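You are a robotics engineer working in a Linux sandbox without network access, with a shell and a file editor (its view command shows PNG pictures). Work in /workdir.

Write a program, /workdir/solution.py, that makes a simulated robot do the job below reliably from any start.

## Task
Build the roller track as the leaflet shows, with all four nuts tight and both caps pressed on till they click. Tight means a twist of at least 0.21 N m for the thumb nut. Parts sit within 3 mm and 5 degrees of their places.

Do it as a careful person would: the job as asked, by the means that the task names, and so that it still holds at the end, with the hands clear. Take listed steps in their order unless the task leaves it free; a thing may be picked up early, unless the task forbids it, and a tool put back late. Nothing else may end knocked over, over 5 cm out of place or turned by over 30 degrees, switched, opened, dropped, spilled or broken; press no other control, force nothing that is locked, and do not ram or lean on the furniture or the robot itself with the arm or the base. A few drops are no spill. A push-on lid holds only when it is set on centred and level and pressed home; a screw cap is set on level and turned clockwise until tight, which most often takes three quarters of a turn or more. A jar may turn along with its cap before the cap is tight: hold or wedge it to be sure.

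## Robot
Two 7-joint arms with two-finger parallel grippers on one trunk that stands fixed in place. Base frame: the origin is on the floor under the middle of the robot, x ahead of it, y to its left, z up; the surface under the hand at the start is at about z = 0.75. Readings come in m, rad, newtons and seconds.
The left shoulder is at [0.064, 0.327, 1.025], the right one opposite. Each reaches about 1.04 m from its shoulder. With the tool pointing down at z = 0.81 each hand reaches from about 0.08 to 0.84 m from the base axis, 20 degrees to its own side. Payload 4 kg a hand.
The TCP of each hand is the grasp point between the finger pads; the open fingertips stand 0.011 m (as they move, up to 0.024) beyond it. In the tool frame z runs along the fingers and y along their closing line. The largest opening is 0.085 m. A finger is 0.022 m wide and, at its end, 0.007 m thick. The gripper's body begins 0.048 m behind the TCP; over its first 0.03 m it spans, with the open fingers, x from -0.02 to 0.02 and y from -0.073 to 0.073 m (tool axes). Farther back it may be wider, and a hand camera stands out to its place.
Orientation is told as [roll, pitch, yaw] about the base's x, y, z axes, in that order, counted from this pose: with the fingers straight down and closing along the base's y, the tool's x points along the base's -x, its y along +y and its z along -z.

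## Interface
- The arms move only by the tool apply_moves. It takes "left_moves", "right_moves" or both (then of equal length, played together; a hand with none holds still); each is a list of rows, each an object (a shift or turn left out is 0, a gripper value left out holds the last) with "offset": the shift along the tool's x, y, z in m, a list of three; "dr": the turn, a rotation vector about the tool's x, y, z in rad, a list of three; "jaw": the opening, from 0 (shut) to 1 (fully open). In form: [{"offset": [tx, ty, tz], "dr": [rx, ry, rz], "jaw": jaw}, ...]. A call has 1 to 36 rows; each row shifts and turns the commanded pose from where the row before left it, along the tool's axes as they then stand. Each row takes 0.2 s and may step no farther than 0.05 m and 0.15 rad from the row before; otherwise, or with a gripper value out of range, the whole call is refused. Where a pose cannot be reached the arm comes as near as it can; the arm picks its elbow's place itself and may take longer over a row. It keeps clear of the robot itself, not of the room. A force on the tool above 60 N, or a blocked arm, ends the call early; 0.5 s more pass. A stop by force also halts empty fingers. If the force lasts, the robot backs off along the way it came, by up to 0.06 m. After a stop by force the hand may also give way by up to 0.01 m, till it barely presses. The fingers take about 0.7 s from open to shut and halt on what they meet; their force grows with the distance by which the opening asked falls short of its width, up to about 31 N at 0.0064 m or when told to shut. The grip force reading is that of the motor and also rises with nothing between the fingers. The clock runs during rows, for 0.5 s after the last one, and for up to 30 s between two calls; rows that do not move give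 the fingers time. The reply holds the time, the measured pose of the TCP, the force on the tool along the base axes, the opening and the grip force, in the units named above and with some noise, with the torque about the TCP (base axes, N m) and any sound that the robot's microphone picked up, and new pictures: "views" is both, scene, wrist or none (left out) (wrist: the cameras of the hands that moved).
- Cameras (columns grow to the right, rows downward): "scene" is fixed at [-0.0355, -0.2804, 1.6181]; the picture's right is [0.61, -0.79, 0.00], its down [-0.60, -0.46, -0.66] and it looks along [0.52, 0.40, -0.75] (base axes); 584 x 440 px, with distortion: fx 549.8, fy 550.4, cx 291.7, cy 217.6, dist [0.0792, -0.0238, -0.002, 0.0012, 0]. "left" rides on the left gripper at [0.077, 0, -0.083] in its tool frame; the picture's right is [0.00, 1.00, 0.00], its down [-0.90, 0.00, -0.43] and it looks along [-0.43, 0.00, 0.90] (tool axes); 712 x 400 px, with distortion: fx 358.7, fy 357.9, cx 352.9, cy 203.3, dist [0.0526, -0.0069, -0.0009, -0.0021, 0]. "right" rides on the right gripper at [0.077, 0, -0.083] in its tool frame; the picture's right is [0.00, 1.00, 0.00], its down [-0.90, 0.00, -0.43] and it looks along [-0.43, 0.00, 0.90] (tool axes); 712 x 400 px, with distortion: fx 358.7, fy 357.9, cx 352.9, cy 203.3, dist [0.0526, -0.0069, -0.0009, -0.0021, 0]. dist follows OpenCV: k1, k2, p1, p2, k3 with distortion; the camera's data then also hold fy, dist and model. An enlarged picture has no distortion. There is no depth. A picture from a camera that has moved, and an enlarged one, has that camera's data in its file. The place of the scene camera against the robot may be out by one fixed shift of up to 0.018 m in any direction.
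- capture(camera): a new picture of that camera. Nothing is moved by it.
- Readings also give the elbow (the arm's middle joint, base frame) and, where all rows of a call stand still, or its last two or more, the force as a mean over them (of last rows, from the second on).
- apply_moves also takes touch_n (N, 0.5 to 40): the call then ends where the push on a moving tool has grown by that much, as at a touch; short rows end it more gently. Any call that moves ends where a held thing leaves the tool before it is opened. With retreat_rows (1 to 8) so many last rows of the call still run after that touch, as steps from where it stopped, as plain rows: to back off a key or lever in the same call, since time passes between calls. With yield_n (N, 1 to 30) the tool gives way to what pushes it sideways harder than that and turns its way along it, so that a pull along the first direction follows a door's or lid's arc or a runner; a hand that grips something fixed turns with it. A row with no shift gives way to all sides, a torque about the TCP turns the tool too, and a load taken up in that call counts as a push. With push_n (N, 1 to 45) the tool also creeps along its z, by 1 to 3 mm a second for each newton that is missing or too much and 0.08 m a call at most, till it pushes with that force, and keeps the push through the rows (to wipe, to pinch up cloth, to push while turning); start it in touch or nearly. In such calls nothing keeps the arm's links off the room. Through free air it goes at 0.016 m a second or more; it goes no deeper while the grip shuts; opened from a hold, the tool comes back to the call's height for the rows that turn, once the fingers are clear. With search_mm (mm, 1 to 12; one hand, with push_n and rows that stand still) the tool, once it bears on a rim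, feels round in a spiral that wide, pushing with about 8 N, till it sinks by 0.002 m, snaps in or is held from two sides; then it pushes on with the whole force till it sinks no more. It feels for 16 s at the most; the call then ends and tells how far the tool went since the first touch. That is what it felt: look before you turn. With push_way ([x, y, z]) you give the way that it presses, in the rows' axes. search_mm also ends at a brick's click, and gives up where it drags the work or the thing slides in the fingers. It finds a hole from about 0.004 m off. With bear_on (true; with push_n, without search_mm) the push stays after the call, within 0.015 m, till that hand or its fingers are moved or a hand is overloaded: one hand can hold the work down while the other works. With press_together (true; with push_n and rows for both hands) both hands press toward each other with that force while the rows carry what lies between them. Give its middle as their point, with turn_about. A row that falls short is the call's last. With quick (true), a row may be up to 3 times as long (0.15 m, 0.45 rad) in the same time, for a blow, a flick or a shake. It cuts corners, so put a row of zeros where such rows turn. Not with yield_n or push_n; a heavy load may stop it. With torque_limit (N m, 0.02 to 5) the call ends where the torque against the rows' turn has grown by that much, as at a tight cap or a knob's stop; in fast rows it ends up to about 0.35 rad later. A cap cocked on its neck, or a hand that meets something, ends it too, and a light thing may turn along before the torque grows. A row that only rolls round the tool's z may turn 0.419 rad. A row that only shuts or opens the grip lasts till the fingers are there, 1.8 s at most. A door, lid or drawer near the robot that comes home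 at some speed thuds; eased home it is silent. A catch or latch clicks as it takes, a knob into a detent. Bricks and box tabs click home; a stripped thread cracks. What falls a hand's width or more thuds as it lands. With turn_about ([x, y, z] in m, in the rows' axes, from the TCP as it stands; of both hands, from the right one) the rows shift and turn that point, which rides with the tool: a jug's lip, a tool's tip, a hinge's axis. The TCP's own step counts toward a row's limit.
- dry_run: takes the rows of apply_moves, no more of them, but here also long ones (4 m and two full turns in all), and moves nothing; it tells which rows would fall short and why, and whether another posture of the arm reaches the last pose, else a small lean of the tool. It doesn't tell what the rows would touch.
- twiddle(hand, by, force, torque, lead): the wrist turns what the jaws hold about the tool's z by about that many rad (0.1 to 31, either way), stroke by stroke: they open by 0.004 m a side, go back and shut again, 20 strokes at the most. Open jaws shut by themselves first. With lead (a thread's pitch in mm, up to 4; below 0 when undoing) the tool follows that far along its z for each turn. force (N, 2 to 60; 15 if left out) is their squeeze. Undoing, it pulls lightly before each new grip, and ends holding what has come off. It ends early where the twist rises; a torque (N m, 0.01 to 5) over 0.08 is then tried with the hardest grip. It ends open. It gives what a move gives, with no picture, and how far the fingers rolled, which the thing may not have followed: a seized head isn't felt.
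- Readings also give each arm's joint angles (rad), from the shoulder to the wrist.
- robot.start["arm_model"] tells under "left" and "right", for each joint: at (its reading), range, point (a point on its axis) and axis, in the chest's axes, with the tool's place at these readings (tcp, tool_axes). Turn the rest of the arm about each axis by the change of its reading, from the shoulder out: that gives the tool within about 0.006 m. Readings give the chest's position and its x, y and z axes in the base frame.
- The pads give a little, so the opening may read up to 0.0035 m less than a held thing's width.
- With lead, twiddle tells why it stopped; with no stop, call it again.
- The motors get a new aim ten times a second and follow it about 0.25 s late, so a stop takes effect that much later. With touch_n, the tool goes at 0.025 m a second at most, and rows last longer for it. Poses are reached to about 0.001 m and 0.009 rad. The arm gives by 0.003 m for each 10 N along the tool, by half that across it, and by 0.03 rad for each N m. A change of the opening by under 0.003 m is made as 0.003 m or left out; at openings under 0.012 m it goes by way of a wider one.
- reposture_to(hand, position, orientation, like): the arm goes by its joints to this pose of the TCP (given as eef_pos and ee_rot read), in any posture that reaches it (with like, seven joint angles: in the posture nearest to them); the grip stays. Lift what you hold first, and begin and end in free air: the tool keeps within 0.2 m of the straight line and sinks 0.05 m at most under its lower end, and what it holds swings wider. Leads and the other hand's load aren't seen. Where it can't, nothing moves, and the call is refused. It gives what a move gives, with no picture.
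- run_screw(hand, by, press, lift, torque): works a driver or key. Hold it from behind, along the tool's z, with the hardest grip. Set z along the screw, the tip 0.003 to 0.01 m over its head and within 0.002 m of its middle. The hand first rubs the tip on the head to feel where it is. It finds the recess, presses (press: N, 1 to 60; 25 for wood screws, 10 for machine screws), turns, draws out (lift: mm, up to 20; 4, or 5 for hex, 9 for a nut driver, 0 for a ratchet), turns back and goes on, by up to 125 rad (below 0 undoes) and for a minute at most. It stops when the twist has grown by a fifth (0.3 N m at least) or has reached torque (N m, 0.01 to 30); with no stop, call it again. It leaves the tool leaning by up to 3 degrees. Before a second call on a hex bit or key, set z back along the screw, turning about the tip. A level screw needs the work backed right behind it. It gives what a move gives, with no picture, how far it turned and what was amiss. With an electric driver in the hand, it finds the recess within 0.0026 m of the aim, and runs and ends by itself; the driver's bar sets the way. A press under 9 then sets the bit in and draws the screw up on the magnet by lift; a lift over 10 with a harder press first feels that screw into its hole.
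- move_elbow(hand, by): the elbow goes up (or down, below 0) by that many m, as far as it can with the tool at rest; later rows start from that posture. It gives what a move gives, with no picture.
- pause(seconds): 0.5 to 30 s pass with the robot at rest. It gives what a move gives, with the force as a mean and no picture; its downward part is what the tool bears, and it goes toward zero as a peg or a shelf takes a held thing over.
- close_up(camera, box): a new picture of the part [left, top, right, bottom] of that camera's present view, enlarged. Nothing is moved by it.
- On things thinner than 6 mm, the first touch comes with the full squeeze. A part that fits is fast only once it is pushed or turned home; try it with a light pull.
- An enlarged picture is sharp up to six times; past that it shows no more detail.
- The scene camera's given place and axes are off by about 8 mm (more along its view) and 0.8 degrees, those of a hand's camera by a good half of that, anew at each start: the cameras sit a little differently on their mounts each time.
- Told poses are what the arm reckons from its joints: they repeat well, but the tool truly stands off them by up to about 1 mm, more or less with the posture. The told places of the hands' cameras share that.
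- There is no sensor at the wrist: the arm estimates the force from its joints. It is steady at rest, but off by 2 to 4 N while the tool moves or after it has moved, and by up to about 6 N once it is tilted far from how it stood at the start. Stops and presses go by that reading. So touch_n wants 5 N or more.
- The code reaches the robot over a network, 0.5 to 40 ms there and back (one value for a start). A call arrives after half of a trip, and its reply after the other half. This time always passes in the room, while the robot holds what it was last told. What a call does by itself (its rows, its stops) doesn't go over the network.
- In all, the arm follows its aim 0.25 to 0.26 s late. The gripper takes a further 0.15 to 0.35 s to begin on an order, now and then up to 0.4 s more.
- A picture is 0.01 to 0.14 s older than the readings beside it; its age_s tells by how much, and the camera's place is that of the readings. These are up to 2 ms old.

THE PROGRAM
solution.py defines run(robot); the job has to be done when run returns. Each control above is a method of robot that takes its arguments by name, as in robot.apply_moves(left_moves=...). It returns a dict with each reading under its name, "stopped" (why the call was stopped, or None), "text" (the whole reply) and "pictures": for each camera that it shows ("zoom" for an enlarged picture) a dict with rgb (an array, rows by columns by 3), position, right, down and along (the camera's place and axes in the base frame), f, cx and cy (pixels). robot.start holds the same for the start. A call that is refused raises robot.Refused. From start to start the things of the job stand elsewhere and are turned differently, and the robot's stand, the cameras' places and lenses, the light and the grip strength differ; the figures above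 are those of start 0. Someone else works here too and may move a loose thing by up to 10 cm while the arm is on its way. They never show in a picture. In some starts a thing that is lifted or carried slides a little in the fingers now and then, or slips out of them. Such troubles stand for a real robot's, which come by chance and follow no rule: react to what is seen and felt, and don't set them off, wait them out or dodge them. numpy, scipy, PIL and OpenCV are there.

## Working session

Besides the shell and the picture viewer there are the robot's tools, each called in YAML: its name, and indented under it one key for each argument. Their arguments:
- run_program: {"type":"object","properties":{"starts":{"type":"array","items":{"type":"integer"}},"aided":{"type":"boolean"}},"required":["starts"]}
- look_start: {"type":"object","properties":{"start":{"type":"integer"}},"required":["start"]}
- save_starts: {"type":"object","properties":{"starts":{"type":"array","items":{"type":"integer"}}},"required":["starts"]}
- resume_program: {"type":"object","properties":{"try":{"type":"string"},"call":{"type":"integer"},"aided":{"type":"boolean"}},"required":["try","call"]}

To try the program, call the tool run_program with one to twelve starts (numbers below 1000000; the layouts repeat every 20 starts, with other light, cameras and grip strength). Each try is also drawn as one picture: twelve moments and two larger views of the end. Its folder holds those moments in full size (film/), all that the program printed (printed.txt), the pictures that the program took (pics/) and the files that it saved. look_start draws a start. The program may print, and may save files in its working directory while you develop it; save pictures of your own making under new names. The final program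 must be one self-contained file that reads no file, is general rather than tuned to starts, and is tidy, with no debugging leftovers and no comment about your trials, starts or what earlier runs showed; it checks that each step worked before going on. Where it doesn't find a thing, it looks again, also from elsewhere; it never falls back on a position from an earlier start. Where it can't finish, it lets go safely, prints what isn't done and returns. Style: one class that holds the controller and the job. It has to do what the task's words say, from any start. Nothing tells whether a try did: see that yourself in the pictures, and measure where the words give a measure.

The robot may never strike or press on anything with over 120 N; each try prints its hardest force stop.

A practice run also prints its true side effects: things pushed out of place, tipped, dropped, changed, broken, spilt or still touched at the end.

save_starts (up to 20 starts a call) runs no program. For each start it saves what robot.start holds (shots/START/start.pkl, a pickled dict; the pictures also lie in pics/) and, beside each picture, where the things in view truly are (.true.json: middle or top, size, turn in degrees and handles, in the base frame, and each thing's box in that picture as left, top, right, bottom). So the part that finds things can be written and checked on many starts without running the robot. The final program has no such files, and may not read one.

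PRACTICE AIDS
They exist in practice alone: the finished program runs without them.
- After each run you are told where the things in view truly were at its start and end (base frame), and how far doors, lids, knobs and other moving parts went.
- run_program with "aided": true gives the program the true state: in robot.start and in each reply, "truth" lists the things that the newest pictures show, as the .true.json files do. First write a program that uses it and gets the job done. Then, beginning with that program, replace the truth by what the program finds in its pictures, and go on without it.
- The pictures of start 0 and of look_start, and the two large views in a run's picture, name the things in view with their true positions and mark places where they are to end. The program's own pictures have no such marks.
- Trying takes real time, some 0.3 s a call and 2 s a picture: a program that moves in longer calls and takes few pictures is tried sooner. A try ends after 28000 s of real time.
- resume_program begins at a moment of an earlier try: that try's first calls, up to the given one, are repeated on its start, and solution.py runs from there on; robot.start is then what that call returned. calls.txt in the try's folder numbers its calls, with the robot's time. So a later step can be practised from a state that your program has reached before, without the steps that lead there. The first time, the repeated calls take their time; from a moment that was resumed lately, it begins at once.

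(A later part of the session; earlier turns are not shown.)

```bash
cd /workdir && cat src/b_vision.py src/c_motion.py
```

```text
    # ------------------------------------------------------------ measuring in pictures

    def make_view(self, hand, picture):
        told = np.eye(4)
        told[:3, 3] = picture['position']
        told[:3, :3] = Rotation.from_matrix(np.column_stack([picture[k] for k in ('right', 'down', 'along')])).as_matrix()
        tool = self.tool(hand)
        return Record(hand=hand, told=told, tool=tool, lens=picture.get('dist', np.zeros(5)),
                      rgb=cv2.GaussianBlur(np.asarray(picture['rgb'], np.float32), (0, 0), 0.7),
                      focal=np.array([picture['f'], picture.get('fy', picture['f'])]),
                      middle=np.array([picture['cx'], picture['cy']]),
                      fingers=[faces_at(tool, each) for each in finger_blocks(self.opening(hand))])

    def camera(self, view):
        return view.told @ self.mount[view.hand]

    def balance(self, hand, views):
        """Scales a camera's colours by the wood, which fills most of its pictures."""
        rgb = np.vstack([view.rgb[:240:4, ::4].reshape(-1, 3) for view in views])
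        wood = rgb[(rgb[:, 0] > 1.1 * rgb[:, 2]) & (rgb[:, 0] < 2 * rgb[:, 2])]
        self.gain[hand] = (np.array([1.1, 1, 0.8]) / np.median(wood, axis=0)).astype(np.float32)

    def solids_near(self, part):
        """The faces of the other known things that may hide a part."""
        return [faces_at(other.pose, each) for other in self.known() if other is not part
                for each in other.kind.pieces
                if norm(placed(other.pose, each.corners.mean(0)) - part.pose[:3, 3]) < 0.25]

    def trace(self, kind, where, view, reach, screens):
        """Looks for the outline of a part within `reach` of where it should show.

        Gives, for each point of it that should be in sight: its place, the outward direction across the line of
        sight, the size of a pixel there, how far out the edge lies (nan if none), and how like the paint it is beyond.
        """
        camera = self.camera(view)
        eye, found = camera[:3, 3], []
        for paint, edges in kind.outline.items():
            points, (ways, lefts, rights) = placed(where, edges[:, 0]), edges[:, 1:].swapaxes(0, 1) @ where[:3, :3].T
            sight = points - eye
            facing = 0.3 * norm(sight, axis=1) * (paint == 'rim')
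            side = 1 * (dot(sight, lefts) < -facing) - 1 * (dot(sight, rights) < 0)
            pixels, depth = project(view, camera, points)
            keep = np.flatnonzero((side != 0) & inside(view, pixels, 5) & (norm(np.cross(unit(sight), ways), axis=1) > 0.2))
            for each in kind.pieces:
                enter, leave = span(faces_at(where, each), eye, sight[keep], -0.0002)
                keep = keep[(enter > leave) | ((enter > 0.999) & (paint != each.paint))]
            for faces in view.fingers + screens:
                enter, leave = span(faces, eye, sight[keep], 0.0005)
                keep = keep[(enter > leave) | (enter > 0.99)]
            if len(keep):
                outward = unit(np.cross(sight[keep], ways[keep])) * side[keep, None]
                pixel = depth[keep] / view.focal[0]
                offset, beyond = self.edge_offsets(view, paint, points[keep], ways[keep], outward, pixel, reach)
                found.append(np.column_stack([points[keep], outward, pixel, offset, beyond * (paint != 'rim')]))
        return np.vstack(found) if found else np.zeros((0, 9))

    def edge_offsets(self, view, paint, points, ways, outward, pixel, reach):
        """Where, along short lines across an outline, the paint gives way, and how like it their outer ends are."""
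        reach = np.maximum(reach, 2.5 * pixel)
        step = np.maximum(0.5 * pixel, reach / 24)
        half, gap = int(np.median(reach / step)) + 1, max(2, int(np.median(2 * pixel / step)))
        marks = np.arange(-half - gap, half + gap + 1)
        lines = points[:, None] + (step[:, None] * marks)[..., None] * outward[:, None]
        spread = ways * np.maximum(1.3 * pixel, 0.0003)[:, None]
        camera = self.camera(view)
        rgb = np.mean([sample(view.rgb, project(view, camera, lines + k * spread[:, None])[0]) for k in (-1, 0, 1)], 0)
        rgb *= self.gain[view.hand]
        like = likeness(rgb, paint)
        drop = like[:, :-2 * gap] - like[:, 2 * gap:]
        drop = np.clip(abs(drop) if paint == 'rim' else drop, 0, 1)
        change = (rgb[:, 2:] - rgb[:, :-2])[:, gap - 1:len(marks) - gap - 1]
        if paint in ('blue', 'yellow', 'red'):
            tone = unit(np.sum(rgb * like[..., None] ** 4, axis=1, keepdims=True))
            change = change - 0.85 * tone * dot(change, tone)[..., None]    # mere shading makes no outline
        change = norm(change, axis=2)
        marks = marks[gap:-gap]
        best = np.argmax(drop * np.sqrt(change) * (1 - 0.4 * (marks / half) ** 2), axis=1)
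        rows = np.arange(len(best))
        peak = change * (abs(marks - marks[best, None]) <= gap)
        peak = np.clip(peak - 0.7 * peak.max(1, keepdims=True), 0, None) + 1e-12
        offset = step * (peak @ marks) / peak.sum(1)
        return np.where((drop[rows, best] > 0.2) & (abs(offset) < reach), offset, np.nan), like[:, -1]

    def fit(self, kind, start, views, spread, reach, screens=(), axes=np.eye(3), tune=False):
        """The pose near `start` at which a part's outline matches the views best.

        `spread` tells how far (3 shifts, 3 turns, along `axes`) it may be from `start`. With `tune`, the place of the
        camera on the hand is fitted too. The outline as a whole may show a little swollen or shrunk.
        `support` is the share of the outline in sight that was found, `spill` the share with more of the paint outside.
        """
        spread = np.r_[spread, np.array([6e-3] * 3 + [0.012] * 3) * (1 if tune else 1e-6), 0.5]
        basis = block_diag(np.kron(np.eye(4), axes), 1)
        stiffness = basis @ np.diag(spread ** -2.0) @ basis.T
        where, total = start, np.zeros(13)
        for reach in [*np.geomspace(reach, 0.001, 2 + int(2.5 * np.log(reach / 0.001))), 0.001]:
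            traces = [self.trace(kind, where, view, reach, list(screens)) for view in views]
            slopes, offsets, weights = [], [], []
            for view, trace in zip(views, traces):
                trace, camera = trace[np.isfinite(trace[:, 7])], self.camera(view)
                points, outward, pixel = trace[:, :3], trace[:, 3:6], trace[:, 6]
                slopes.append(np.column_stack([
                    outward, np.cross(points - where[:3, 3], outward), -outward @ camera[:3, :3],
                    np.cross(camera[:3, 3] - points, outward) @ camera[:3, :3], pixel]))
                offsets.append(trace[:, 7] - total[12] * pixel)
                weights.append(1 / (1.5 * pixel + 0.0002) ** 2 / (1 + len(trace) / 100))
            slopes, offsets, weights = np.vstack(slopes), np.concatenate(offsets), np.concatenate(weights)
            change = np.zeros(13)
            for scale in (1, 0.5, 0.3, 0.25, 0.25):
                weighted = slopes.T * weights / (1 + ((offsets - slopes @ change) / (scale * reach + 0.0003)) ** 2)
                change = np.linalg.solve(weighted @ slopes + stiffness, weighted @ offsets - stiffness @ total)
            total += change
            where = nudged(where, change[:3], change[3:6])
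            if tune:
                self.mount[views[0].hand] = self.mount[views[0].hand] @ pose(change[6:9], change[9:12])
        hits = [np.exp(-0.5 * (np.nan_to_num(t[:, 7], nan=1) / (0.0004 + t[:, 6])) ** 2) for t in traces]
        hit = np.concatenate(hits)
        return Record(pose=where, support=hit.sum() / (len(hit) + 4), evidence=np.sum(hit - 0.5), spill=np.vstack(traces)[:, 8].sum() / (len(hit) + 4),
                      last_support=hits[-1].sum() / (len(hits[-1]) + 4))

    def top_view(self, views, height, pictures):
        """The mean of pictures, as seen on a level plane from above, and how many of them show each cell."""
        points = np.dstack([self.grid, np.full(self.grid.shape[:2], height)])
        total, count = 0, 0
        for view, picture in zip(views, pictures):
            camera = self.camera(view)
            clear = np.ones(view.rgb.shape[:2], np.float32)
            for each in finger_blocks(FULL_OPENING):
                corners = project(view, camera, placed(view.tool, each.corners))[0]
                cv2.fillConvexPoly(clear, cv2.convexHull(np.clip(corners, -2000, 2000).astype(np.int32)), 0)
            pixels, _ = project(view, camera, points)
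            steep = unit(camera[:3, 3] - points)[..., 2]
            weight = sample(cv2.erode(clear, np.ones((15, 15))), pixels) * inside(view, pixels) * steep ** 6 * (steep > 0.6)
            total, count = total + sample(picture, pixels) * weight, count + weight
        return (total / (count + 1e-6)).astype(np.float32), count

    def candidates(self, kind, views, height, paints):
        """Poses, likeliest first, at which a patch of a part's colour and size shows on a level plane."""
        masks = [np.max([likeness(view.rgb * self.gain[view.hand], paint) for paint in paints], 0) ** 2 for view in views]
        top, _ = self.top_view(views, height, masks)
        length, width = kind.plan_size
        cells = int((np.hypot(length, width) / 2 + 0.012) / CELL)
        offsets = CELL * np.dstack(np.mgrid[-cells:cells + 1, -cells:cells + 1])
        yaws = np.arange(0, np.pi, np.pi / 48) if length != width else np.zeros(1)
        scores = []
        for yaw in yaws:
            along, across = np.moveaxis(abs(offsets @ pose(turn=yaw * UP)[:2, :2]), -1, 0)
            out = np.hypot(along, across) - length / 2 if length == width else np.maximum(along - length / 2, across - width / 2)
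            body = (out < 0) & (out > -0.022)
            beside = ~body & (out < 0.012) & (out > -0.04)
            scores.append(cv2.filter2D(top, -1, (body / body.sum() - beside / beside.sum()).astype(np.float32)))
        score, found = np.max(scores, 0), []
        while score.max() > 0.25 and len(found) < 14:
            cell = np.unravel_index(np.argmax(score), score.shape)
            yaw = yaws[np.argmax([each[cell] for each in scores])]
            found.append(nudged(pose((*self.grid[cell], height), turn_of(kind.rests[0])), turn=yaw * UP))
            along, across = np.moveaxis(abs((self.grid - self.grid[cell]) @ pose(turn=yaw * UP)[:2, :2]), -1, 0)
            score[(along < 0.6 * length + 0.005) & (across < 0.6 * width + 0.005)] = 0
        return found

    # ------------------------------------------------------------ moving

    def call(self, control, **arguments):
        reply = getattr(self.robot, control)(**arguments)
        if 'left_eef_pos' in reply:
            self.state = reply
        return reply

    def tool(self, hand):
        turn = Rotation.from_euler('xyz', self.state[hand + '_ee_rot']).as_rotvec()
        return pose(self.state[hand + '_eef_pos'], turn) @ FINGERS_DOWN

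    def opening(self, hand):
        return self.state[hand + '_width']

    def posture(self, hand, tools):
        """The arm's bearing, stretch, wrist bend and wrist twist at tool poses, with the elbow up."""
        along = tools[..., :3, 2]
        way = tools[..., :3, 3] - self.hand_length * along - self.shoulder[hand]
        stretch = norm(way, axis=-1)
        cosine = np.clip((self.forearm ** 2 + stretch ** 2 - self.upper_arm ** 2) / (2 * self.forearm * stretch), -1, 1)
        downward = unit(np.cross(np.cross(way, -UP), way))
        forearm = cosine[..., None] * unit(way) + np.sqrt(1 - cosine ** 2)[..., None] * downward
        twist = np.arctan2(-dot(forearm, tools[..., :3, 1]), -dot(forearm, tools[..., :3, 0])) % (2 * np.pi)
        return Record(bearing=np.arctan2(way[..., 1], way[..., 0]), way=way, twist=twist,
                      bend=np.arccos(np.clip(dot(forearm, along), -1, 1)))

    def strain(self, hand, tools, lift=0.0):
        """How awkward tool poses are for an arm; infinite where it cannot take them and rise from them by `lift`."""
        arm = self.posture(hand, tools)
        spare = self.upper_arm + self.forearm - 0.008 - norm(arm.way + lift * UP, axis=-1)
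        lean, twist = np.arccos(np.clip(-tools[..., 2, 2], -1, 1)), abs(arm.twist - np.pi)
        cost = 3 * lean ** 2 + 0.6 * ramp(spare, 0.04, 0) ** 2 + ramp(twist, 1.8, 2.7) ** 2 + 0.03 * twist
        possible = ((spare > 0) & (norm(arm.way[..., :2], axis=-1) > 0.24) & (twist < 2.7)
                    & (arm.bend > 0.4) & (arm.bend < 1.9) & (lean < 1.14))
        return np.where(possible, cost, np.inf)

    def within_reach(self, hand, tool):
        """A tool pose, drawn toward the shoulder as far as needed."""
        way = self.posture(hand, tool).way
        level = np.sqrt((self.upper_arm + self.forearm - 0.015) ** 2 - way[2] ** 2)
        return nudged(tool, -unit(way * [1, 1, 0]) * max(0, norm(way[:2]) - level))

    def move(self, hand, *targets, step=0.045, jaw=None, **options):
        """Takes the tool through poses in straight lines, and says why if it was stopped."""
        now, rows = self.tool(hand), []
        twist = np.pi - SIDE[hand] * self.state[hand + '_joint angles'][6]
        here = np.hstack([now[:3, 3], *yaw_and_lean(now, self.posture(hand, now).bearing + twist)])
        for target in targets:
            arm = self.posture(hand, target)
            there = np.hstack([target[:3, 3], *yaw_and_lean(target, arm.bearing + arm.twist)])
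            change = there - here
            count = int(max(norm(change[:3]) / step, (abs(change[3]) + norm(change[4:])) / 0.14)) + 1
            for each in np.linspace(here, there, count + 1)[1:]:
                then = tool_pose(each[:3], each[3], each[4:])
                rows.append({'offset': (inv(now) @ then)[:3, 3].tolist(), 'dr': turn_of(inv(now) @ then).tolist()})
                now = then
            here = there
        if jaw is not None:
            rows[0]['jaw'] = min(jaw / FULL_OPENING, 1.0)
        self.parked.discard(hand)
        for first in range(0, len(rows), 36):
            stopped = self.call('apply_moves', **{hand + '_moves': rows[first:first + 36]}, **options)['stopped']
            if stopped:
                return stopped
        return None

    def glide(self, hand, *targets, **options):
        """A move through free air, which has to arrive."""
        stopped = self.move(hand, *targets, **options)
        error = inv(self.tool(hand)) @ targets[-1]
        if stopped or norm(error[:3, 3]) > 0.008 or norm(turn_of(error)) > 0.05:
            raise RuntimeError(f'the {hand} hand did not get where it was going ({stopped})')

    def travel(self, hand, target, jaw=None):
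        """Goes to a pose by way of a height that clears the work, with the other arm out of the way."""
        for other in SIDE.keys() - {hand}:
            self.park(other)
        now = self.tool(hand)
        error = inv(now) @ target
        if norm((target - now)[:2, 3]) < 0.015 and norm(turn_of(error)) < 0.15:
            return self.glide(hand, target, jaw=jaw)
        ceiling = self.surface + TRAVEL
        if self.held:
            ceiling += max(0, -min(placed(each @ self.held.grip, self.held.part.kind.corners)[:, 2].min() - each[2, 3]
                                   for each in (now, target)) - 0.04)
        over = [self.within_reach(hand, raised(each, ceiling - each[2, 3])) if each[2, 3] < ceiling - 0.005 else each
                for each in (now, target)]
        self.glide(hand, *(over[1:] if over[0] is now else over), jaw=jaw)
        if over[1] is not target:
            self.glide(hand, target, step=0.03)

    def push(self, hand, force, **options):
        """Presses straight down with a force, and gives the reply's text."""
        way = (-UP @ self.tool(hand)[:3, :3]).tolist()
        return self.call('apply_moves', **{hand + '_moves': [{}] * 8}, push_n=force, push_way=way, **options)['text']

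    def set_jaws(self, hand, opening):
        self.call('apply_moves', **{hand + '_moves': [{'jaw': min(opening / FULL_OPENING, 1.0)}]})

    def park(self, hand):
        """Takes an arm to its own side and gives it the posture that the plans count on."""
        if hand in self.parked:
            return
        now, spot = self.tool(hand), np.array([0.4, 0.5 * SIDE[hand], TABLE + 0.28])
        if now[2, 3] < self.surface + TRAVEL + 0.06:
            self.move(hand, self.within_reach(hand, raised(now, self.surface + TRAVEL + 0.07 - now[2, 3])))
        like = [-1.0, 0.4, -0.5, 1.6, 0.2, 1.3, 1.8]
        self.call('reposture_to', hand=hand, position=spot.tolist(), orientation=[0, 0, QUARTER * SIDE[hand]], like=like)
        self.parked.add(hand)

    def look(self, hand, part=None):
        """A view from a hand's camera, enlarged round a part if one is given."""
        if part is None:
            return self.make_view(hand, self.call('capture', camera=hand)['pictures'][hand])
        wide = self.make_view(hand, self.robot.start['pictures'][hand])
        camera = self.tool(hand) @ self.on_tool[hand] @ self.mount[hand]
        pixels, depth = project(wide, camera, placed(part.pose, part.kind.corners))
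        size, margin = np.array(wide.rgb.shape[1::-1]), 0.014 * wide.focal[0] / np.median(depth)
        low, high = np.clip([pixels.min(0) - margin, pixels.max(0) + margin], 0, size)
        half = size * np.clip(np.max((high - low) / size), 0.25, 1) / 2
        middle = np.clip((low + high) / 2, half, size - half)
        box = [int(each) for each in (*(middle - half), *(middle + half))]
        return self.make_view(hand, self.call('close_up', camera=hand, box=box)['pictures']['zoom'])
```

```bash
cd /workdir && cat src/d_world.py src/e_plan.py
```

```text
    # ------------------------------------------------------------ knowing where things are

    def known(self):
        return [self.frame] + self.parts if self.frame else []

    def seated(self, kind=None):
        return [part for part in self.parts if part.seat is not None and (kind is None or part.kind is kind)]

    def survey(self):
        """Looks over the whole table with both hands, each time from other places, and finds the frame and the parts."""
        self.overview = []
        ahead = (0, 0.08, -0.08)[self.surveys % 3]
        self.surveys += 1
        for hand in ('right', 'left'):
            for x, y, yaw in ((0.5, 0.34, 1.57), (0.54, 0.16, 1.57), (0.54, -0.02, 1.57), (0.42, 0.08, 0.2)):
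                spot = tool_pose((x + ahead, y * SIDE[hand], TABLE + 0.29), yaw * SIDE[hand])
                self.travel(hand, self.within_reach(hand, spot), jaw=FULL_OPENING)
                self.overview.append(self.look(hand))
            if hand not in self.calibrated:
                self.balance(hand, self.overview[-4:])
                self.find_frame()
                self.calibrate(hand)
        self.find_frame()
        self.back_edge = max(self.back_edge, self.frame.pose[0, 3] + 0.11)
        self.parts = self.seated()
        for kind in LEAFLET_ORDER:
            self.find_loose(kind)

    def loaded_frame(self):
        """The frame's shape, with what is seated on it and the shade under its rollers as things that hide its outline."""
        load = [faces_at(part.seat, each) for part in self.seated() for each in part.kind.pieces]
        load += [faces_at(pose(part.seat[:3, 3] * Y), SHADE) for part in self.seated(ROLLER)]
        return Record(**{**vars(FRAME), 'pieces': FRAME.pieces + [Record(faces=faces, paint=None) for faces in load]})

    def find_frame(self):
        paints = ['blue'] + [kind.paint for kind in (RAIL, STOP) if self.seated(kind)]
        guesses = [nudged(guess, (self.surface - guess[2, 3]) * UP, turn * UP) for turn in (0, np.pi)
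                   for guess in self.candidates(FRAME, self.overview, self.surface + 0.04, paints)[:2]]
        spread = [0.02, 0.02, 1e-5 if self.calibrated else 0.01, 1e-5, 1e-5, 0.1]
        fits = [self.fit(self.loaded_frame(), guess, self.overview, spread, 0.015)
                for guess in guesses + ([self.frame.pose] if self.frame else [])]
        if not fits or max(fit.support for fit in fits) < 0.2:
            raise RuntimeError('the frame is not in sight')
        self.move_frame(max(fits, key=lambda fit: fit.evidence).pose)

    def move_frame(self, where):
        self.frame = self.frame or Record(kind=FRAME)
        self.frame.pose = pose(where[:3, 3], np.arctan2(where[1, 0], where[0, 0]) * UP)
        for part in self.seated():
            part.pose = self.frame.pose @ part.seat

    def calibrate(self, hand):
        """Finds how a camera sits on its hand, from views of the frame from several sides."""
        side, middle = SIDE[hand], self.frame.pose[:3, 3] + 0.03 * UP
        bearing = self.posture(hand, tool_pose(middle, 0)).bearing
        views = [view for view in self.overview if view.hand == hand]
        for twist, lean in ((0.8, (0, 0)), (1.6, (-0.5, 0)), (2.4, (0, 0.45)), (3.9, (0, 0))):
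            tool = tool_pose(middle, bearing + twist * side)
            tool = tool @ pose(turn=(lean[1] * side, lean[0], 0))
            camera = tool @ self.on_tool[hand]
            aim = camera[:3, 3] + 0.27 * unit(camera[:3, 2] - 0.15 * camera[:3, 1])
            self.travel(hand, self.within_reach(hand, nudged(tool, middle - aim)))
            views.append(self.look(hand))
        for twist in (1.5 * np.pi, 0.5 * np.pi):
            self.travel(hand, self.within_reach(hand, tool_pose(middle + 0.09 * UP, bearing + twist)))
            views.append(self.look(hand))
        self.match_camera(hand, views)

    def match_camera(self, hand, views):
        """Fits the frame, with its pegs at either end, together with the place of a camera on its hand."""
        matches, spread = [], [0.02, 0.02, 1e-5 if self.calibrated else 0.02, 0.001, 0.001, 0.1]
        for turn in (0, np.pi):
            where, self.mount[hand] = nudged(self.frame.pose, turn=turn * UP), np.eye(4)
            for reach in (0.015, 0.008, 0.003):
                fit = self.fit(FRAME, where, views, spread, reach, tune=True)
                where = fit.pose
            matches.append((fit, self.mount[hand]))
        fit, self.mount[hand] = max(matches, key=lambda match: match[0].evidence)
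        if fit.support < 0.7:
            self.mount[hand] = np.eye(4)
            raise RuntimeError(f'the {hand} camera could not be matched to the frame')
        self.move_frame(fit.pose)
        self.surface = fit.pose[2, 3]
        self.calibrated.add(hand)

    def track_frame(self, view):
        """Follows small shifts of the frame, which stands loose, where a view shows enough of it."""
        screens = [faces_at(part.pose, each) for part in self.parts if part.seat is None for each in part.kind.pieces]
        if self.held:
            screens += [faces_at(view.tool @ self.held.grip, each) for each in self.held.part.kind.pieces]
        for moved, needed in ((0.004, 0.55), (0.015, 0.8)):
            spread = [moved / 2, moved / 2, 1e-5, 1e-5, 1e-5, 2 * moved]
            fit = self.fit(self.loaded_frame(), self.frame.pose, [view], spread, moved, screens)
            if fit.support > needed:
                return self.move_frame(fit.pose)
        if fit.support < 0.25 and fit.evidence < -25:
            raise RuntimeError('the frame is not where it was')

    def find_loose(self, kind):
        """Adds the parts of a kind that show best in the overview, on the table or else on top of the work."""
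        missing, found = len(kind.seats) - len(self.seated(kind)), []
        for lift in (0, 0.045) if missing else ():
            for guess in self.candidates(kind, self.overview, self.surface + kind.rests[0][2, 3] + lift, [kind.paint]):
                part = Record(kind=kind, pose=guess, seat=None, home=False, views=self.best_views(guess[:3, 3]))
                if not self.taken(part) and (not lift or self.on_frame(guess[:3, 3], 0.02)):
                    fit = self.identify(part)
                    found.append((fit.support - 1.5 * fit.spill, len(found), part))
        for score, _, part in sorted(found, reverse=True):
            if missing and score > (0.42 if kind is ROLLER else 0.55) and not self.taken(part):
                self.parts.append(part)
                missing -= 1

    def on_frame(self, points, margin):
        return np.all(abs(placed(inv(self.frame.pose), points)[..., :2]) < np.array(FRAME.plan_size) / 2 + margin, axis=-1)

    def best_views(self, point):
        """The views of the overview that show a point largest, past the fingers."""
        shown = []
        for view in self.overview:
            camera = self.camera(view)
            pixel, _ = project(view, camera, point)
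            spans = [span(faces, camera[:3, 3], point - camera[:3, 3], 0.003) for faces in view.fingers]
            if inside(view, pixel, 15) and all(enter > leave for enter, leave in spans):
                shown.append((norm(point - camera[:3, 3]), len(shown), view))
        return [view for _, _, view in sorted(shown)[:4]]

    def taken(self, part):
        """Whether a place is off the table's height or filled by something else that is known."""
        middle = part.pose[:3, 3]
        return not part.views or not -0.008 < middle[2] - self.surface < 0.11 or any(
            np.all(faces[:, :3] @ middle - faces[:, 3] < 0.003) for faces in self.solids_near(part))

    def identify(self, part):
        """Works out from its views where a loose part is and how it lies, preferring the plainest way that fits."""
        kind, screens = part.kind, self.solids_near(part)
        long = kind.plan_size[0] > 0.1
        shift = [0.01, 0.01, 0.004 if kind is ROLLER or len(part.views) < 2 else 0.01]

        def fit(guess, tilt, reach=0.004):
            return self.fit(kind, guess, part.views, shift + [tilt, tilt, 0.2], reach, screens)

        def better(best, others, margin):
            other = max(others, key=lambda each: each.evidence, default=best)
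            return other if other.evidence > best.evidence + margin * (abs(best.evidence) + 25) else best

        first = fit(part.pose, 0.03, 0.012 if long else 0.006)
        lengthwise = first.pose[:3, 2 if kind.round else 0]
        there = pose(first.pose[:3, 3], np.arctan2(lengthwise[1], lengthwise[0]) * UP)
        best = fit(there @ pose(turn=turn_of(kind.rests[0])), 1e-5)
        doubtful = best.support < 0.75
        for rest in kind.rests[1:]:
            headed = abs(rest[2, 0]) < 0.5 if long else abs(rest[2, 2]) > 0.99
            guesses = there @ spins(1 if headed else 8) @ pose(turn=turn_of(rest)) if headed or doubtful else ()
            best = better(best, [fit(guess, 1e-5) for guess in guesses], 0.08)
        best = better(best, [fit(each.pose, 0.1 if long else 0.3) for each in (first, best)], 0.12)
        part.pose = self.unspun(best.pose) if kind.round else best.pose
        return best

    @staticmethod
    def unspun(where):
        """The pose of a round part, turned about its axis so that its y is level."""
        tilt, heading = np.arccos(np.clip(where[2, 2], -1, 1)), np.arctan2(where[1, 2], where[0, 2])
        return pose(where[:3, 3], heading * UP) @ pose(turn=tilt * Y)

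    # ------------------------------------------------------------ planning grips

    def relief(self, without):
        """A height map of the known things, and of the surface at the height of the frame's feet."""
        heights = np.full(self.grid.shape[:2], self.surface, np.float32)
        for thing in self.known():
            for each in thing.kind.pieces if thing is not without else ():
                cells = self.cells(placed(thing.pose, each.corners))
                patch = tuple(slice(low, high + 1) for low, high in zip(np.min(cells, 1), np.max(cells, 1)))
                feet = np.dstack([self.grid[patch], 0 * heights[patch]])
                enter, leave = span(faces_at(thing.pose, each), feet, UP, 0.001)
                heights[patch] = np.maximum(heights[patch], np.where(enter < leave, leave - 0.001, 0))
        return heights

    def cells(self, points):
        index = np.rint((points[:, :2] - self.grid[0, 0]) / CELL).astype(int)
        return tuple(np.clip(index, 0, np.array(self.grid.shape[:2]) - 1).T)

    def needed_lift(self, tool, fingers, heights):
        """By how much a tool pose has to be raised for the hand to clear everything."""
        tips, body = placed(tool, fingers), placed(tool, HAND_BODY)
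        return max(0, np.max(heights[0][self.cells(tips)] - tips[:, 2]) + 0.0025,
                   np.max(heights[1][self.cells(body)] - body[:, 2]) + 0.004)

    def plan(self, part, goals, hands=tuple(SIDE), final=True):
        """The best way for one hand to take a part from where it lies to one of some poses, or None.

        A part goes to its seat (`final`) only in a grip about its middle that leans little.
        """
        kind, options = part.kind, []
        heights = self.relief(part)
        heights = heights, cv2.dilate(heights, np.ones((5, 5)))
        ends = [part.pose @ kind.twins, np.vstack([goal @ kind.twins for goal in goals])]
        shifts = (0,) if final or kind is not STOP else (0, 0.045)
        for hand in hands:
            for roll, width in zip((0, QUARTER), kind.widths):
                for pitch, shift in np.ndindex(36, len(shifts)):
                    grip = pose((shifts[shift], 0, kind.waist), roll * X) @ pose(turn=np.radians(10 * pitch) * Y)
                    grip = grip @ pose((kind.bite - tip_length(width)) * UP)
                    costs = [self.end_costs(hand, kind, end, grip, lift)
                             for end, lift in zip(ends, (0.04, kind.entry + 0.01))]
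                    costs[0] += 0.1 * abs(self.posture(hand, ends[0] @ grip).twist - self.posture(hand, self.tool(hand)).twist)
                    if final:
                        costs[1][(ends[1] @ grip)[:, 2, 2] > -0.75] = np.inf
                    cost = costs[0].min() + costs[1].min() + 0.15 * (hand in self.parked)
                    if np.isfinite(cost):
                        options.append((cost, len(options), hand, width, shifts[shift], grip, costs))
        best = None
        for cost, _, hand, width, shift, grip, costs in sorted(options):
            if best and cost > best.cost:
                break
            fingers = filling(finger_blocks(width + 0.011), 0.004)
            chosen, cost = [], cost - costs[0].min() - costs[1].min()
            for end, strains in zip(ends, costs):
                order = [k for k in np.argsort(strains)[:16] if np.isfinite(strains[k])]
                lifts = np.array([self.needed_lift(end[k] @ grip, fingers, heights) for k in order])
                pick = np.argmin(strains[order] + 80 * lifts)
                chosen.append(end[order[pick]])
                grip = inv(chosen[-1]) @ raised(chosen[-1] @ grip, lifts[pick])
                cost += strains[order[pick]] + 80 * lifts[pick]
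            waist = placed(inv(grip), np.array([shift, 0, kind.waist]))
            holds = tip_length(width) - waist[2] >= kind.least_bite and abs(waist[0]) < 0.009 and abs(waist[1]) < 0.004
            if holds and self.body_clears(kind, grip) and (best is None or cost < best.cost):
                grip = grip @ pose(waist[1] * Y)
                best = Record(cost=cost, hand=hand, part=part, width=width, tool=chosen[0] @ grip, grip=inv(grip),
                              start=chosen[0], goal=chosen[1], final=final)
        return best

    def end_costs(self, hand, kind, places, grip, lift):
        """The cost of holding a part at each of some poses; the hand keeps on the robot's side of the work if it can."""
        tools = places @ grip
        camera = tools @ np.array([0.1, 0, -0.1, 1])
        overhang = np.maximum(camera[:, 0], tools[:, 0, 3] + 0.075 * abs(tools[:, 0, 1])) - self.back_edge
        level = abs(tools[:, 2, 1]) < (0.6 if kind is ROLLER else 0.3)
        return np.where(level, self.strain(hand, tools, lift) + 8 * np.maximum(overhang, 0), np.inf)

    @staticmethod
    def body_clears(kind, grip):
        points = placed(grip, HAND_BODY)
        return not any(np.any(np.all(points @ each.faces[:, :3].T < each.faces[:, 3] + 0.002, axis=1))
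                       for each in kind.pieces)

    def free_spots(self, part):
        """Places on bare, even wood, well away from everything else."""
        level = self.surface
        colours = np.dstack([self.top_view(self.overview, level, [
            np.log(view.rgb[..., k] * self.gain[view.hand][k] + 0.06) for view in self.overview])[0] for k in range(3)])
        seen = self.top_view(self.overview, level, [view.rgb[..., 0] for view in self.overview])[1] > 0.05
        rough = cv2.morphologyEx(colours, cv2.MORPH_GRADIENT, np.ones((3, 3))).max(2) > 0.12
        bare = seen & ~rough & (colours[..., 2] - colours[..., 0] < -0.15) & (self.relief(part) < level + 0.003)
        room = CELL * cv2.distanceTransform(bare.astype(np.uint8), cv2.DIST_L2, 5)
        room[self.on_frame(np.dstack([self.grid, 0 * room]), 0)] = 0
        away = norm(self.grid - self.frame.pose[:2, 3] + (0.06, 0), axis=-1)
        score = np.minimum(room, 0.08) - 0.2 * away - 0.1 * norm(self.grid - part.pose[:2, 3], axis=-1)
        score[(room < 0.025) | (self.grid[..., 0] > self.back_edge - 0.03)] = -np.inf
        spots = []
        while np.isfinite(score.max()) and len(spots) < 3:
            spots.append(np.array([*self.grid[np.unravel_index(np.argmax(score), score.shape)], level]))
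            score[norm(self.grid - spots[-1][:2], axis=-1) < 0.05] = -np.inf
        return spots

    def plan_turnover(self, part):
        """A way to lay a part on a free spot the right way up, or else a quarter turn nearer to that."""
        spots = self.free_spots(part)
        for rest in part.kind.rests[:2]:
            for spot in spots:
                plan = self.plan(part, pose(spot) @ spins(1 if part.kind.round and rest[2, 2] > 0.99 else 12) @ rest, final=False)
                if plan:
                    return plan
        raise RuntimeError(f'there is no way to grip the {part.kind.name} as it lies')
```

```bash
cd /workdir && cat src/f_job.py; cat dev/wrap.py
```

```text
    # ------------------------------------------------------------ handling parts

    def approach(self, part, seat):
        """Brings a hand over a loose part, and looks and plans again until the plan fits what it sees."""
        for looks in range(5):
            plan = self.plan(part, [self.frame.pose @ seat]) or self.plan_turnover(part)
            over = self.within_reach(plan.hand, self.backed_off(plan.tool, HOVER))
            error = inv(self.tool(plan.hand)) @ over
            if looks and plan.hand not in self.parked and norm(error[:3, 3]) < 0.012 and norm(turn_of(error)) < 0.3:
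                return plan
            self.travel(plan.hand, over, jaw=plan.width + 0.03)
            part.views = part.views[-3:] + [self.look(plan.hand, part)]
            if self.identify(part).last_support < 0.45:
                raise RuntimeError(f'the {part.kind.name} is not where it was')
        raise RuntimeError(f'the {part.kind.name} looks different each time')

    @staticmethod
    def backed_off(tool, distance):
        """A tool pose drawn upward in the plane of the finger pads."""
        return nudged(tool, distance * unit(UP - tool[2, 1] * tool[:3, 1]))

    def holds(self, plan):
        return abs(self.opening(plan.hand) - plan.width + 0.0005) < 0.003

    def close_on(self, plan):
        """Lowers the fingers round a part and closes them on it."""
        hand, name = plan.hand, plan.part.kind.name
        self.glide(hand, self.backed_off(plan.tool, 0.028), step=0.02, jaw=plan.width + 0.011)
        if self.move(hand, plan.tool, step=0.005, touch_n=7) and norm((self.tool(hand) - plan.tool)[:3, 3]) > 0.003:
            raise RuntimeError(f'the fingers met something above the {name}')
        self.set_jaws(hand, 0)
        if not self.holds(plan):
            raise RuntimeError(f'the fingers did not close on the {name} as they should')

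    def pick_up(self, plan):
        self.close_on(plan)
        tool = self.tool(plan.hand)
        plan.grip[:3, 3] += (inv(tool) @ plan.tool)[:3, 3] * [1, 0, 1]
        plan.grip = nudged(plan.grip, turn=turn_of(inv(tool) @ plan.tool) * Y)
        self.held = plan
        self.parts = [part for part in self.parts if part is not plan.part]
        self.glide(plan.hand, self.backed_off(tool, 0.02), step=0.01)

    def measure_in_hand(self):
        """Finds where the held part is now: it may have slid in the fingers."""
        plan = self.held
        tool, part = self.tool(plan.hand), plan.part
        if not self.holds(plan):
            raise RuntimeError(f'the {part.kind.name} has slipped')
        part.pose = tool @ plan.grip
        view = self.look(plan.hand, part)
        near, far = (self.fit(part.kind, part.pose, [view], [slide, 0.0007, slide, 0.01, swing, 0.005], reach, axes=tool[:3, :3])
                     for slide, swing, reach in ((0.0008, 0.01, 0.003), (0.006, 0.2, 0.012)))
        fit = far if far.support > near.support + 0.15 else near
        if fit.support < 0.4:
            raise RuntimeError(f'the {part.kind.name} does not sit in the fingers as it should')
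        plan.grip = inv(tool) @ fit.pose

    def withdraw(self, hand):
        """Opens the fingers a little, and draws the hand up."""
        self.set_jaws(hand, self.opening(hand) + 0.011)
        self.move(hand, self.within_reach(hand, self.backed_off(self.tool(hand), 0.025)), step=0.013)
        self.move(hand, self.within_reach(hand, raised(self.tool(hand), 0.05)), jaw=0.06)

    def let_go(self):
        plan, self.held = self.held, None
        plan.part.pose, plan.part.views = self.tool(plan.hand) @ plan.grip, []
        self.parts.append(plan.part)
        self.withdraw(plan.hand)

    def lay_down(self, where):
        """Sets the held part down at a pose on the table, feeling for the surface."""
        hand = self.held.hand
        target = where @ inv(self.held.grip)
        self.travel(hand, raised(target, 0.02))
        self.move(hand, raised(target, -0.012), step=0.003, touch_n=6)
        self.let_go()

    def insert(self, seat):
        """Lowers the held part into its seat, after measuring both it and the frame from just above."""
        plan = self.held
        hand, kind = plan.hand, plan.part.kind
        twin = min(kind.twins, key=lambda each: norm(self.frame.pose @ seat @ each - plan.goal))

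        def aim(height):
            return raised(self.frame.pose @ seat @ twin @ inv(plan.grip), height)

        def gap():
            return (self.tool(hand) - aim(0))[2, 3]

        for _ in range(4):
            self.travel(hand, aim(kind.entry + 0.012))
            self.measure_in_hand()
            self.track_frame(self.look(hand))
            self.move(hand, aim(kind.entry + 0.005), aim(-0.004), step=0.004, touch_n=7)
            if gap() > 0.003 and kind is not ROLLER and self.holds(plan):
                self.push(hand, 8, search_mm=2.5)
            if abs(gap()) < 0.003 and self.holds(plan):
                return self.let_go()
        raise RuntimeError(f'the {kind.name} does not go into its seat')

    def confirm(self, part, hand, seat):
        """Checks by sight that a part sits in its seat, and counts it as part of the work from then on."""
        self.track_frame(self.look(hand))
        part.pose = self.frame.pose @ seat
        part.views = [self.look(hand, part)]
        fit = self.fit(part.kind, part.pose, part.views, [0.002] * 3 + [0.03] * 3, 0.004, self.solids_near(part))
        error = inv(part.pose) @ fit.pose
        if fit.support < 0.45 or norm(error[:3, 3]) > 0.003 or norm(turn_of(error)) > 0.06:
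            raise RuntimeError(f'the {part.kind.name} is not in its seat')
        part.seat = seat

    # ------------------------------------------------------------ the steps of the job

    def fit_part(self, kind, seat):
        """Fetches the loose part of a kind that is nearest to the work, turns it over if need be, and seats it."""
        loose = [part for part in self.parts if part.kind is kind and part.seat is None]
        if not loose:
            raise RuntimeError(f'no loose {kind.name} is in sight')
        part = min(loose, key=lambda each: norm((each.pose - self.frame.pose)[:2, 3]))
        for _ in range(4):
            plan = self.approach(part, seat)
            self.pick_up(plan)
            if plan.final:
                self.insert(seat)
                return self.confirm(part, plan.hand, seat)
            self.lay_down(plan.goal)
            part.views = [self.look(plan.hand, part)]
            self.identify(part)
        raise RuntimeError(f'the {kind.name} could not be turned the right way up')

    def upright_grip(self, point):
        """The hand and the upright tool pose that reach a point most easily, and how hard that is."""
        tools = np.array([tool_pose(point, yaw) for yaw in np.arange(24) * np.pi / 12])
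        costs = {hand: self.strain(hand, tools, 0.02) + 0.3 * (1 + tools[:, 0, 0]) + 0.1 * (hand in self.parked) for hand in SIDE}
        hand = min(costs, key=lambda each: costs[each].min())
        return hand, tools[np.argmin(costs[hand])], costs[hand].min()

    def draw_nearer(self):
        """Slides the work toward the robot by its near rail, as far as there is room, till all studs are in easy reach."""
        rail = min(self.seated(RAIL), key=lambda part: part.pose[0, 3])
        way = -self.frame.pose[:3, 0] * np.sign(self.frame.pose[0, 0])
        studs = [(self.frame.pose @ seat)[:3, 3] + 0.02 * UP for seat in NUT.seats]
        distance = next((each for each in np.arange(0, 0.12, 0.005)
                         if all(self.upright_grip(stud + each * way)[2] < 0.5 for stud in studs)), 0.12)
        for part in self.parts:
            corners = placed(part.pose, part.kind.corners) - self.frame.pose[:3, 3]
            across = corners @ np.cross(way, UP)
            if part.seat is None and across.min() < 0.175 and across.max() > -0.175 and np.mean(corners @ way) > 0.097:
                distance = min(distance, np.min(corners @ way) - 0.097 - (0.035 if part.kind is RAIL else 0))
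        plan = self.plan(rail, [rail.pose]) if distance > 0.004 else None
        if plan:
            self.travel(plan.hand, self.backed_off(plan.tool, HOVER), jaw=plan.width + 0.03)
            self.close_on(plan)
            start = self.tool(plan.hand)
            self.move(plan.hand, nudged(start, (distance + 0.003) * way), step=0.006)
            self.move_frame(nudged(self.frame.pose, (self.tool(plan.hand) - start)[:3, 3] * [1, 1, 0]))
            self.withdraw(plan.hand)
            self.survey()

    def screw_down(self, nut):
        """Turns a nut that sits on its stud down until it is tight."""
        def grip():
            return nut.pose[:3, 3] + (tip_length(0.028) - 0.005 - PITCH * min(turned / (2 * np.pi), 4)) * UP

        turned = 0.0
        hand, tool, _ = self.upright_grip(grip())
        self.travel(hand, raised(tool, 0.03), jaw=0.045)
        self.track_frame(self.look(hand))
        for _ in range(8):
            self.move(hand, tool_pose(grip(), yaw_and_lean(self.tool(hand), 0)[0]), step=0.005, touch_n=7)
            text = self.call('twiddle', hand=hand, by=20, lead=1000 * PITCH, torque=TIGHT)['text']
            turned += abs(float(re.search(r'rolled: *(\S+)', text)[1]))
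            if 'rose to the torque' in text:
                break
        else:
            raise RuntimeError('the nut does not get tight')
        self.withdraw(hand)
        self.confirm(nut, hand, pose((*nut.seat[:2, 3], NUT.home)))

    def press_home(self, cap):
        """Presses a cap that sits on its peg with the closed fingertips until it clicks."""
        def above(height):
            return cap.pose[:3, 3] + (0.008 + tip_length(0) + height) * UP

        hand, tool, _ = self.upright_grip(above(0))
        self.travel(hand, raised(tool, 0.02), jaw=0)
        tool[:3, 3] = above(0.003)
        self.glide(hand, tool, step=0.01)
        if not any('snap' in self.push(hand, force) for force in (20, 30, 40, 45)):
            raise RuntimeError('the cap did not click')
        self.move(hand, raised(self.tool(hand), 0.01))
        self.withdraw(hand)
        self.confirm(cap, hand, pose((*cap.seat[:2, 3], CAP.home)))

    def open_seats(self, kind):
        return [seat for seat in kind.seats if all(norm((seat - part.seat)[:2, 3]) > 0.01 for part in self.seated(kind))]

    def build(self):
        """Does, in the leaflet's order, whatever is not yet done."""
        for kind in LEAFLET_ORDER:
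            while self.open_seats(kind):
                if (kind is RAIL or kind is NUT) and self.seated(RAIL):
                    self.draw_nearer()
                self.fit_part(kind, min(self.open_seats(kind), key=lambda seat: round((self.frame.pose @ seat)[0, 3], 1)))
            for part in self.seated(kind):
                if not part.home and kind.home:
                    self.screw_down(part) if kind is NUT else self.press_home(part)
                part.home = True

    def recover(self):
        """Puts back what a hand still holds, and draws both hands clear."""
        self.call('pause', seconds=1)
        try:
            if self.held and self.opening(self.held.hand) > 0.008:
                self.lay_down(self.held.start)
        except RuntimeError as trouble:
            self.report(trouble)
        self.held = None
        for hand in SIDE.keys() - self.parked:
            self.withdraw(hand)

    def run(self):
        for _ in range(ATTEMPTS):
            try:
                self.survey()
                self.build()
                break
            except (RuntimeError, self.robot.Refused) as trouble:
                self.report(trouble)
                self.recover()
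        for hand in SIDE:
            self.park(hand)
        for kind in LEAFLET_ORDER:
            missing = len(kind.seats) - sum(part.home for part in self.seated(kind))
            if missing:
                print(f'Not done: {missing} of {len(kind.seats)} {kind.name}s.')

    def report(self, trouble):
        print(f'At {self.state["time"]:.0f} s: {trouble}.')


def run(robot):
    RollerTrack(robot).run()


# ======================= development wrapper (not part of the final program)
import pickle, time, traceback
np.set_printoptions(precision=4, suppress=True, linewidth=200)
NAMES = {'frame': 'track frame', 'roller': 'steel roller', 'cap': 'peg cap'}
class Dev(RollerTrack):
    def __init__(s, robot):
        s.log = []; s.n = 0; s.f = open('trace.txt', 'w', buffering=1); s.truth = robot.start.get('truth'); s.t0 = time.time()
        super().__init__(robot)
    def p(s, *a): print(f'#{s.n} t{s.state["time"]:.0f}', *a, file=s.f)
    def call(s, control, **k):
        s.n += 1; r = super().call(control, **k)
        if r.get('truth'): s.truth = r['truth']
        if r.get('pictures'):
            s.log.append({**{a: b for a, b in s.state.items() if a not in ('pictures', 'arm_model')}, 'truth': r.get('truth'), 'pictures': r['pictures'], 'call': control, 'args': k, 'n': s.n})
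        else:
            h = 'right' if control == 'pause' else k.get('hand') or [a for a in SIDE if a + '_moves' in k][0]; L = s.state
            extra = ' | '.join(l for l in r['text'].split('\n') if not l.startswith(('left_', 'right_', 'time', 'chest')) and 'joints allow' not in l)
            s.p('   ', control[:5], h[0], np.array(L[h + '_eef_pos']), np.round(L[h + '_ee_rot'], 2), 'F', L[h + '_force'], 'Mz', L[h + '_moment'][2], 'w', L[h + '_width'], 'q', np.round(L[h + '_joint angles'], 1), extra[:260])
        return r
    def err(s, kind, T):
        ts = [t for t in s.truth or [] if t['name'] == NAMES.get(kind.name, kind.name)]
        if not ts: return ''
        c = T[:3, 3] + (0.0395 * UP if kind is FRAME else 0); t = min(ts, key=lambda t: norm(np.array(t['centre']) - c))
        return f'err {np.round((c - t["centre"]) * 1e3, 1)} true yaw {t["yaw"]} tilt {t["tilt"]}'
    def desc(s, kind, T): return f'{kind.name} {T[:3, 3]} z{np.round(T[:3, 2], 2)} x{np.round(T[:2, 0], 3)} {s.err(kind, T)}'
    def fit(s, *a, **k):
        s.prevfit = getattr(s, 'lastfit', None); s.lastfit = super().fit(*a, **k); return s.lastfit
    def calibrate(s, h):
        super().calibrate(h); s.p('calib', h, np.round(s.mount[h][:3, 3] * 1e3, 1), np.round(turn_of(s.mount[h]) * 1e3, 1), 'sup %.2f' % max(s.lastfit.support, 0), s.desc(FRAME, s.frame.pose))
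    def survey(s):
        s.insurvey = True
        try: super().survey()
        finally: s.insurvey = False
        s.p('survey', s.desc(FRAME, s.frame.pose), [(k.name[:5], [round(float(p.score[0] - 1.5 * p.score[1]), 2) for p in s.parts if p.kind is k and p.seat is None]) for k in LEAFLET_ORDER])
    def identify(s, part):
        r = super().identify(part)
        if not s.insurvey: s.p('identify', 'sup %.2f last %.2f' % (r.support, r.last_support), s.desc(part.kind, part.pose))
        part.score = (r.support, r.spill); return r
    def report(s, t): s.p('TROUBLE', t); super().report(t)
    insurvey = False
    def track_frame(s, view, *a):
        b = s.frame.pose.copy(); super().track_frame(view, *a)
        s.p('track', 'sup %.2f' % s.lastfit.support, np.round((s.frame.pose - b)[:3, 3] * 1e3, 1), 'yaw %.1f' % (turn_of(s.frame.pose)[2] * 1e3), s.err(FRAME, s.frame.pose))
    def plan(s, part, *a, **k):
        t = time.time(); r = super().plan(part, *a, **k)
        s.p('plan', part.kind.name, k, '%.1fs' % (time.time() - t), r and (r.hand, round(float(r.cost), 2), 'pick', np.round(np.degrees(np.hstack(yaw_and_lean(r.tool, 0))[:3])), 'place', np.round(np.degrees(np.hstack(yaw_and_lean(r.goal @ inv(r.grip), 0))[:3])), 'grip', np.round(r.grip[:3, 3] * 1e3, 1))); return r
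    def measure_in_hand(s):
        b = s.held.grip.copy()
        try: super().measure_in_hand()
        finally:
            g = s.held.grip; s.p('inhand', 'sup %.2f/%.2f' % (s.prevfit.support, s.lastfit.support), np.round((g - b)[:3, 3] * 1e3, 1), np.round(turn_of(g @ inv(b)) * 1e3), s.desc(s.held.part.kind, s.tool(s.held.hand) @ g))
    def confirm(s, part, hand, seat, *a, **k):
        try: return super().confirm(part, hand, seat, *a, **k)
        finally: s.p('confirm', 'sup %.2f' % s.lastfit.support, np.round((s.lastfit.pose - s.frame.pose @ seat)[:3, 3] * 1e3, 1), s.desc(part.kind, s.lastfit.pose))
def run(robot):
    d = Dev(robot)
    try: d.run()
    except Exception: print(traceback.format_exc()[-700:]); d.p(traceback.format_exc())
    finally: pickle.dump(d.log, open('log.pkl', 'wb')); print('sim', d.state['time'], 'real', round(time.time() - d.t0), 'calls', d.n)
```

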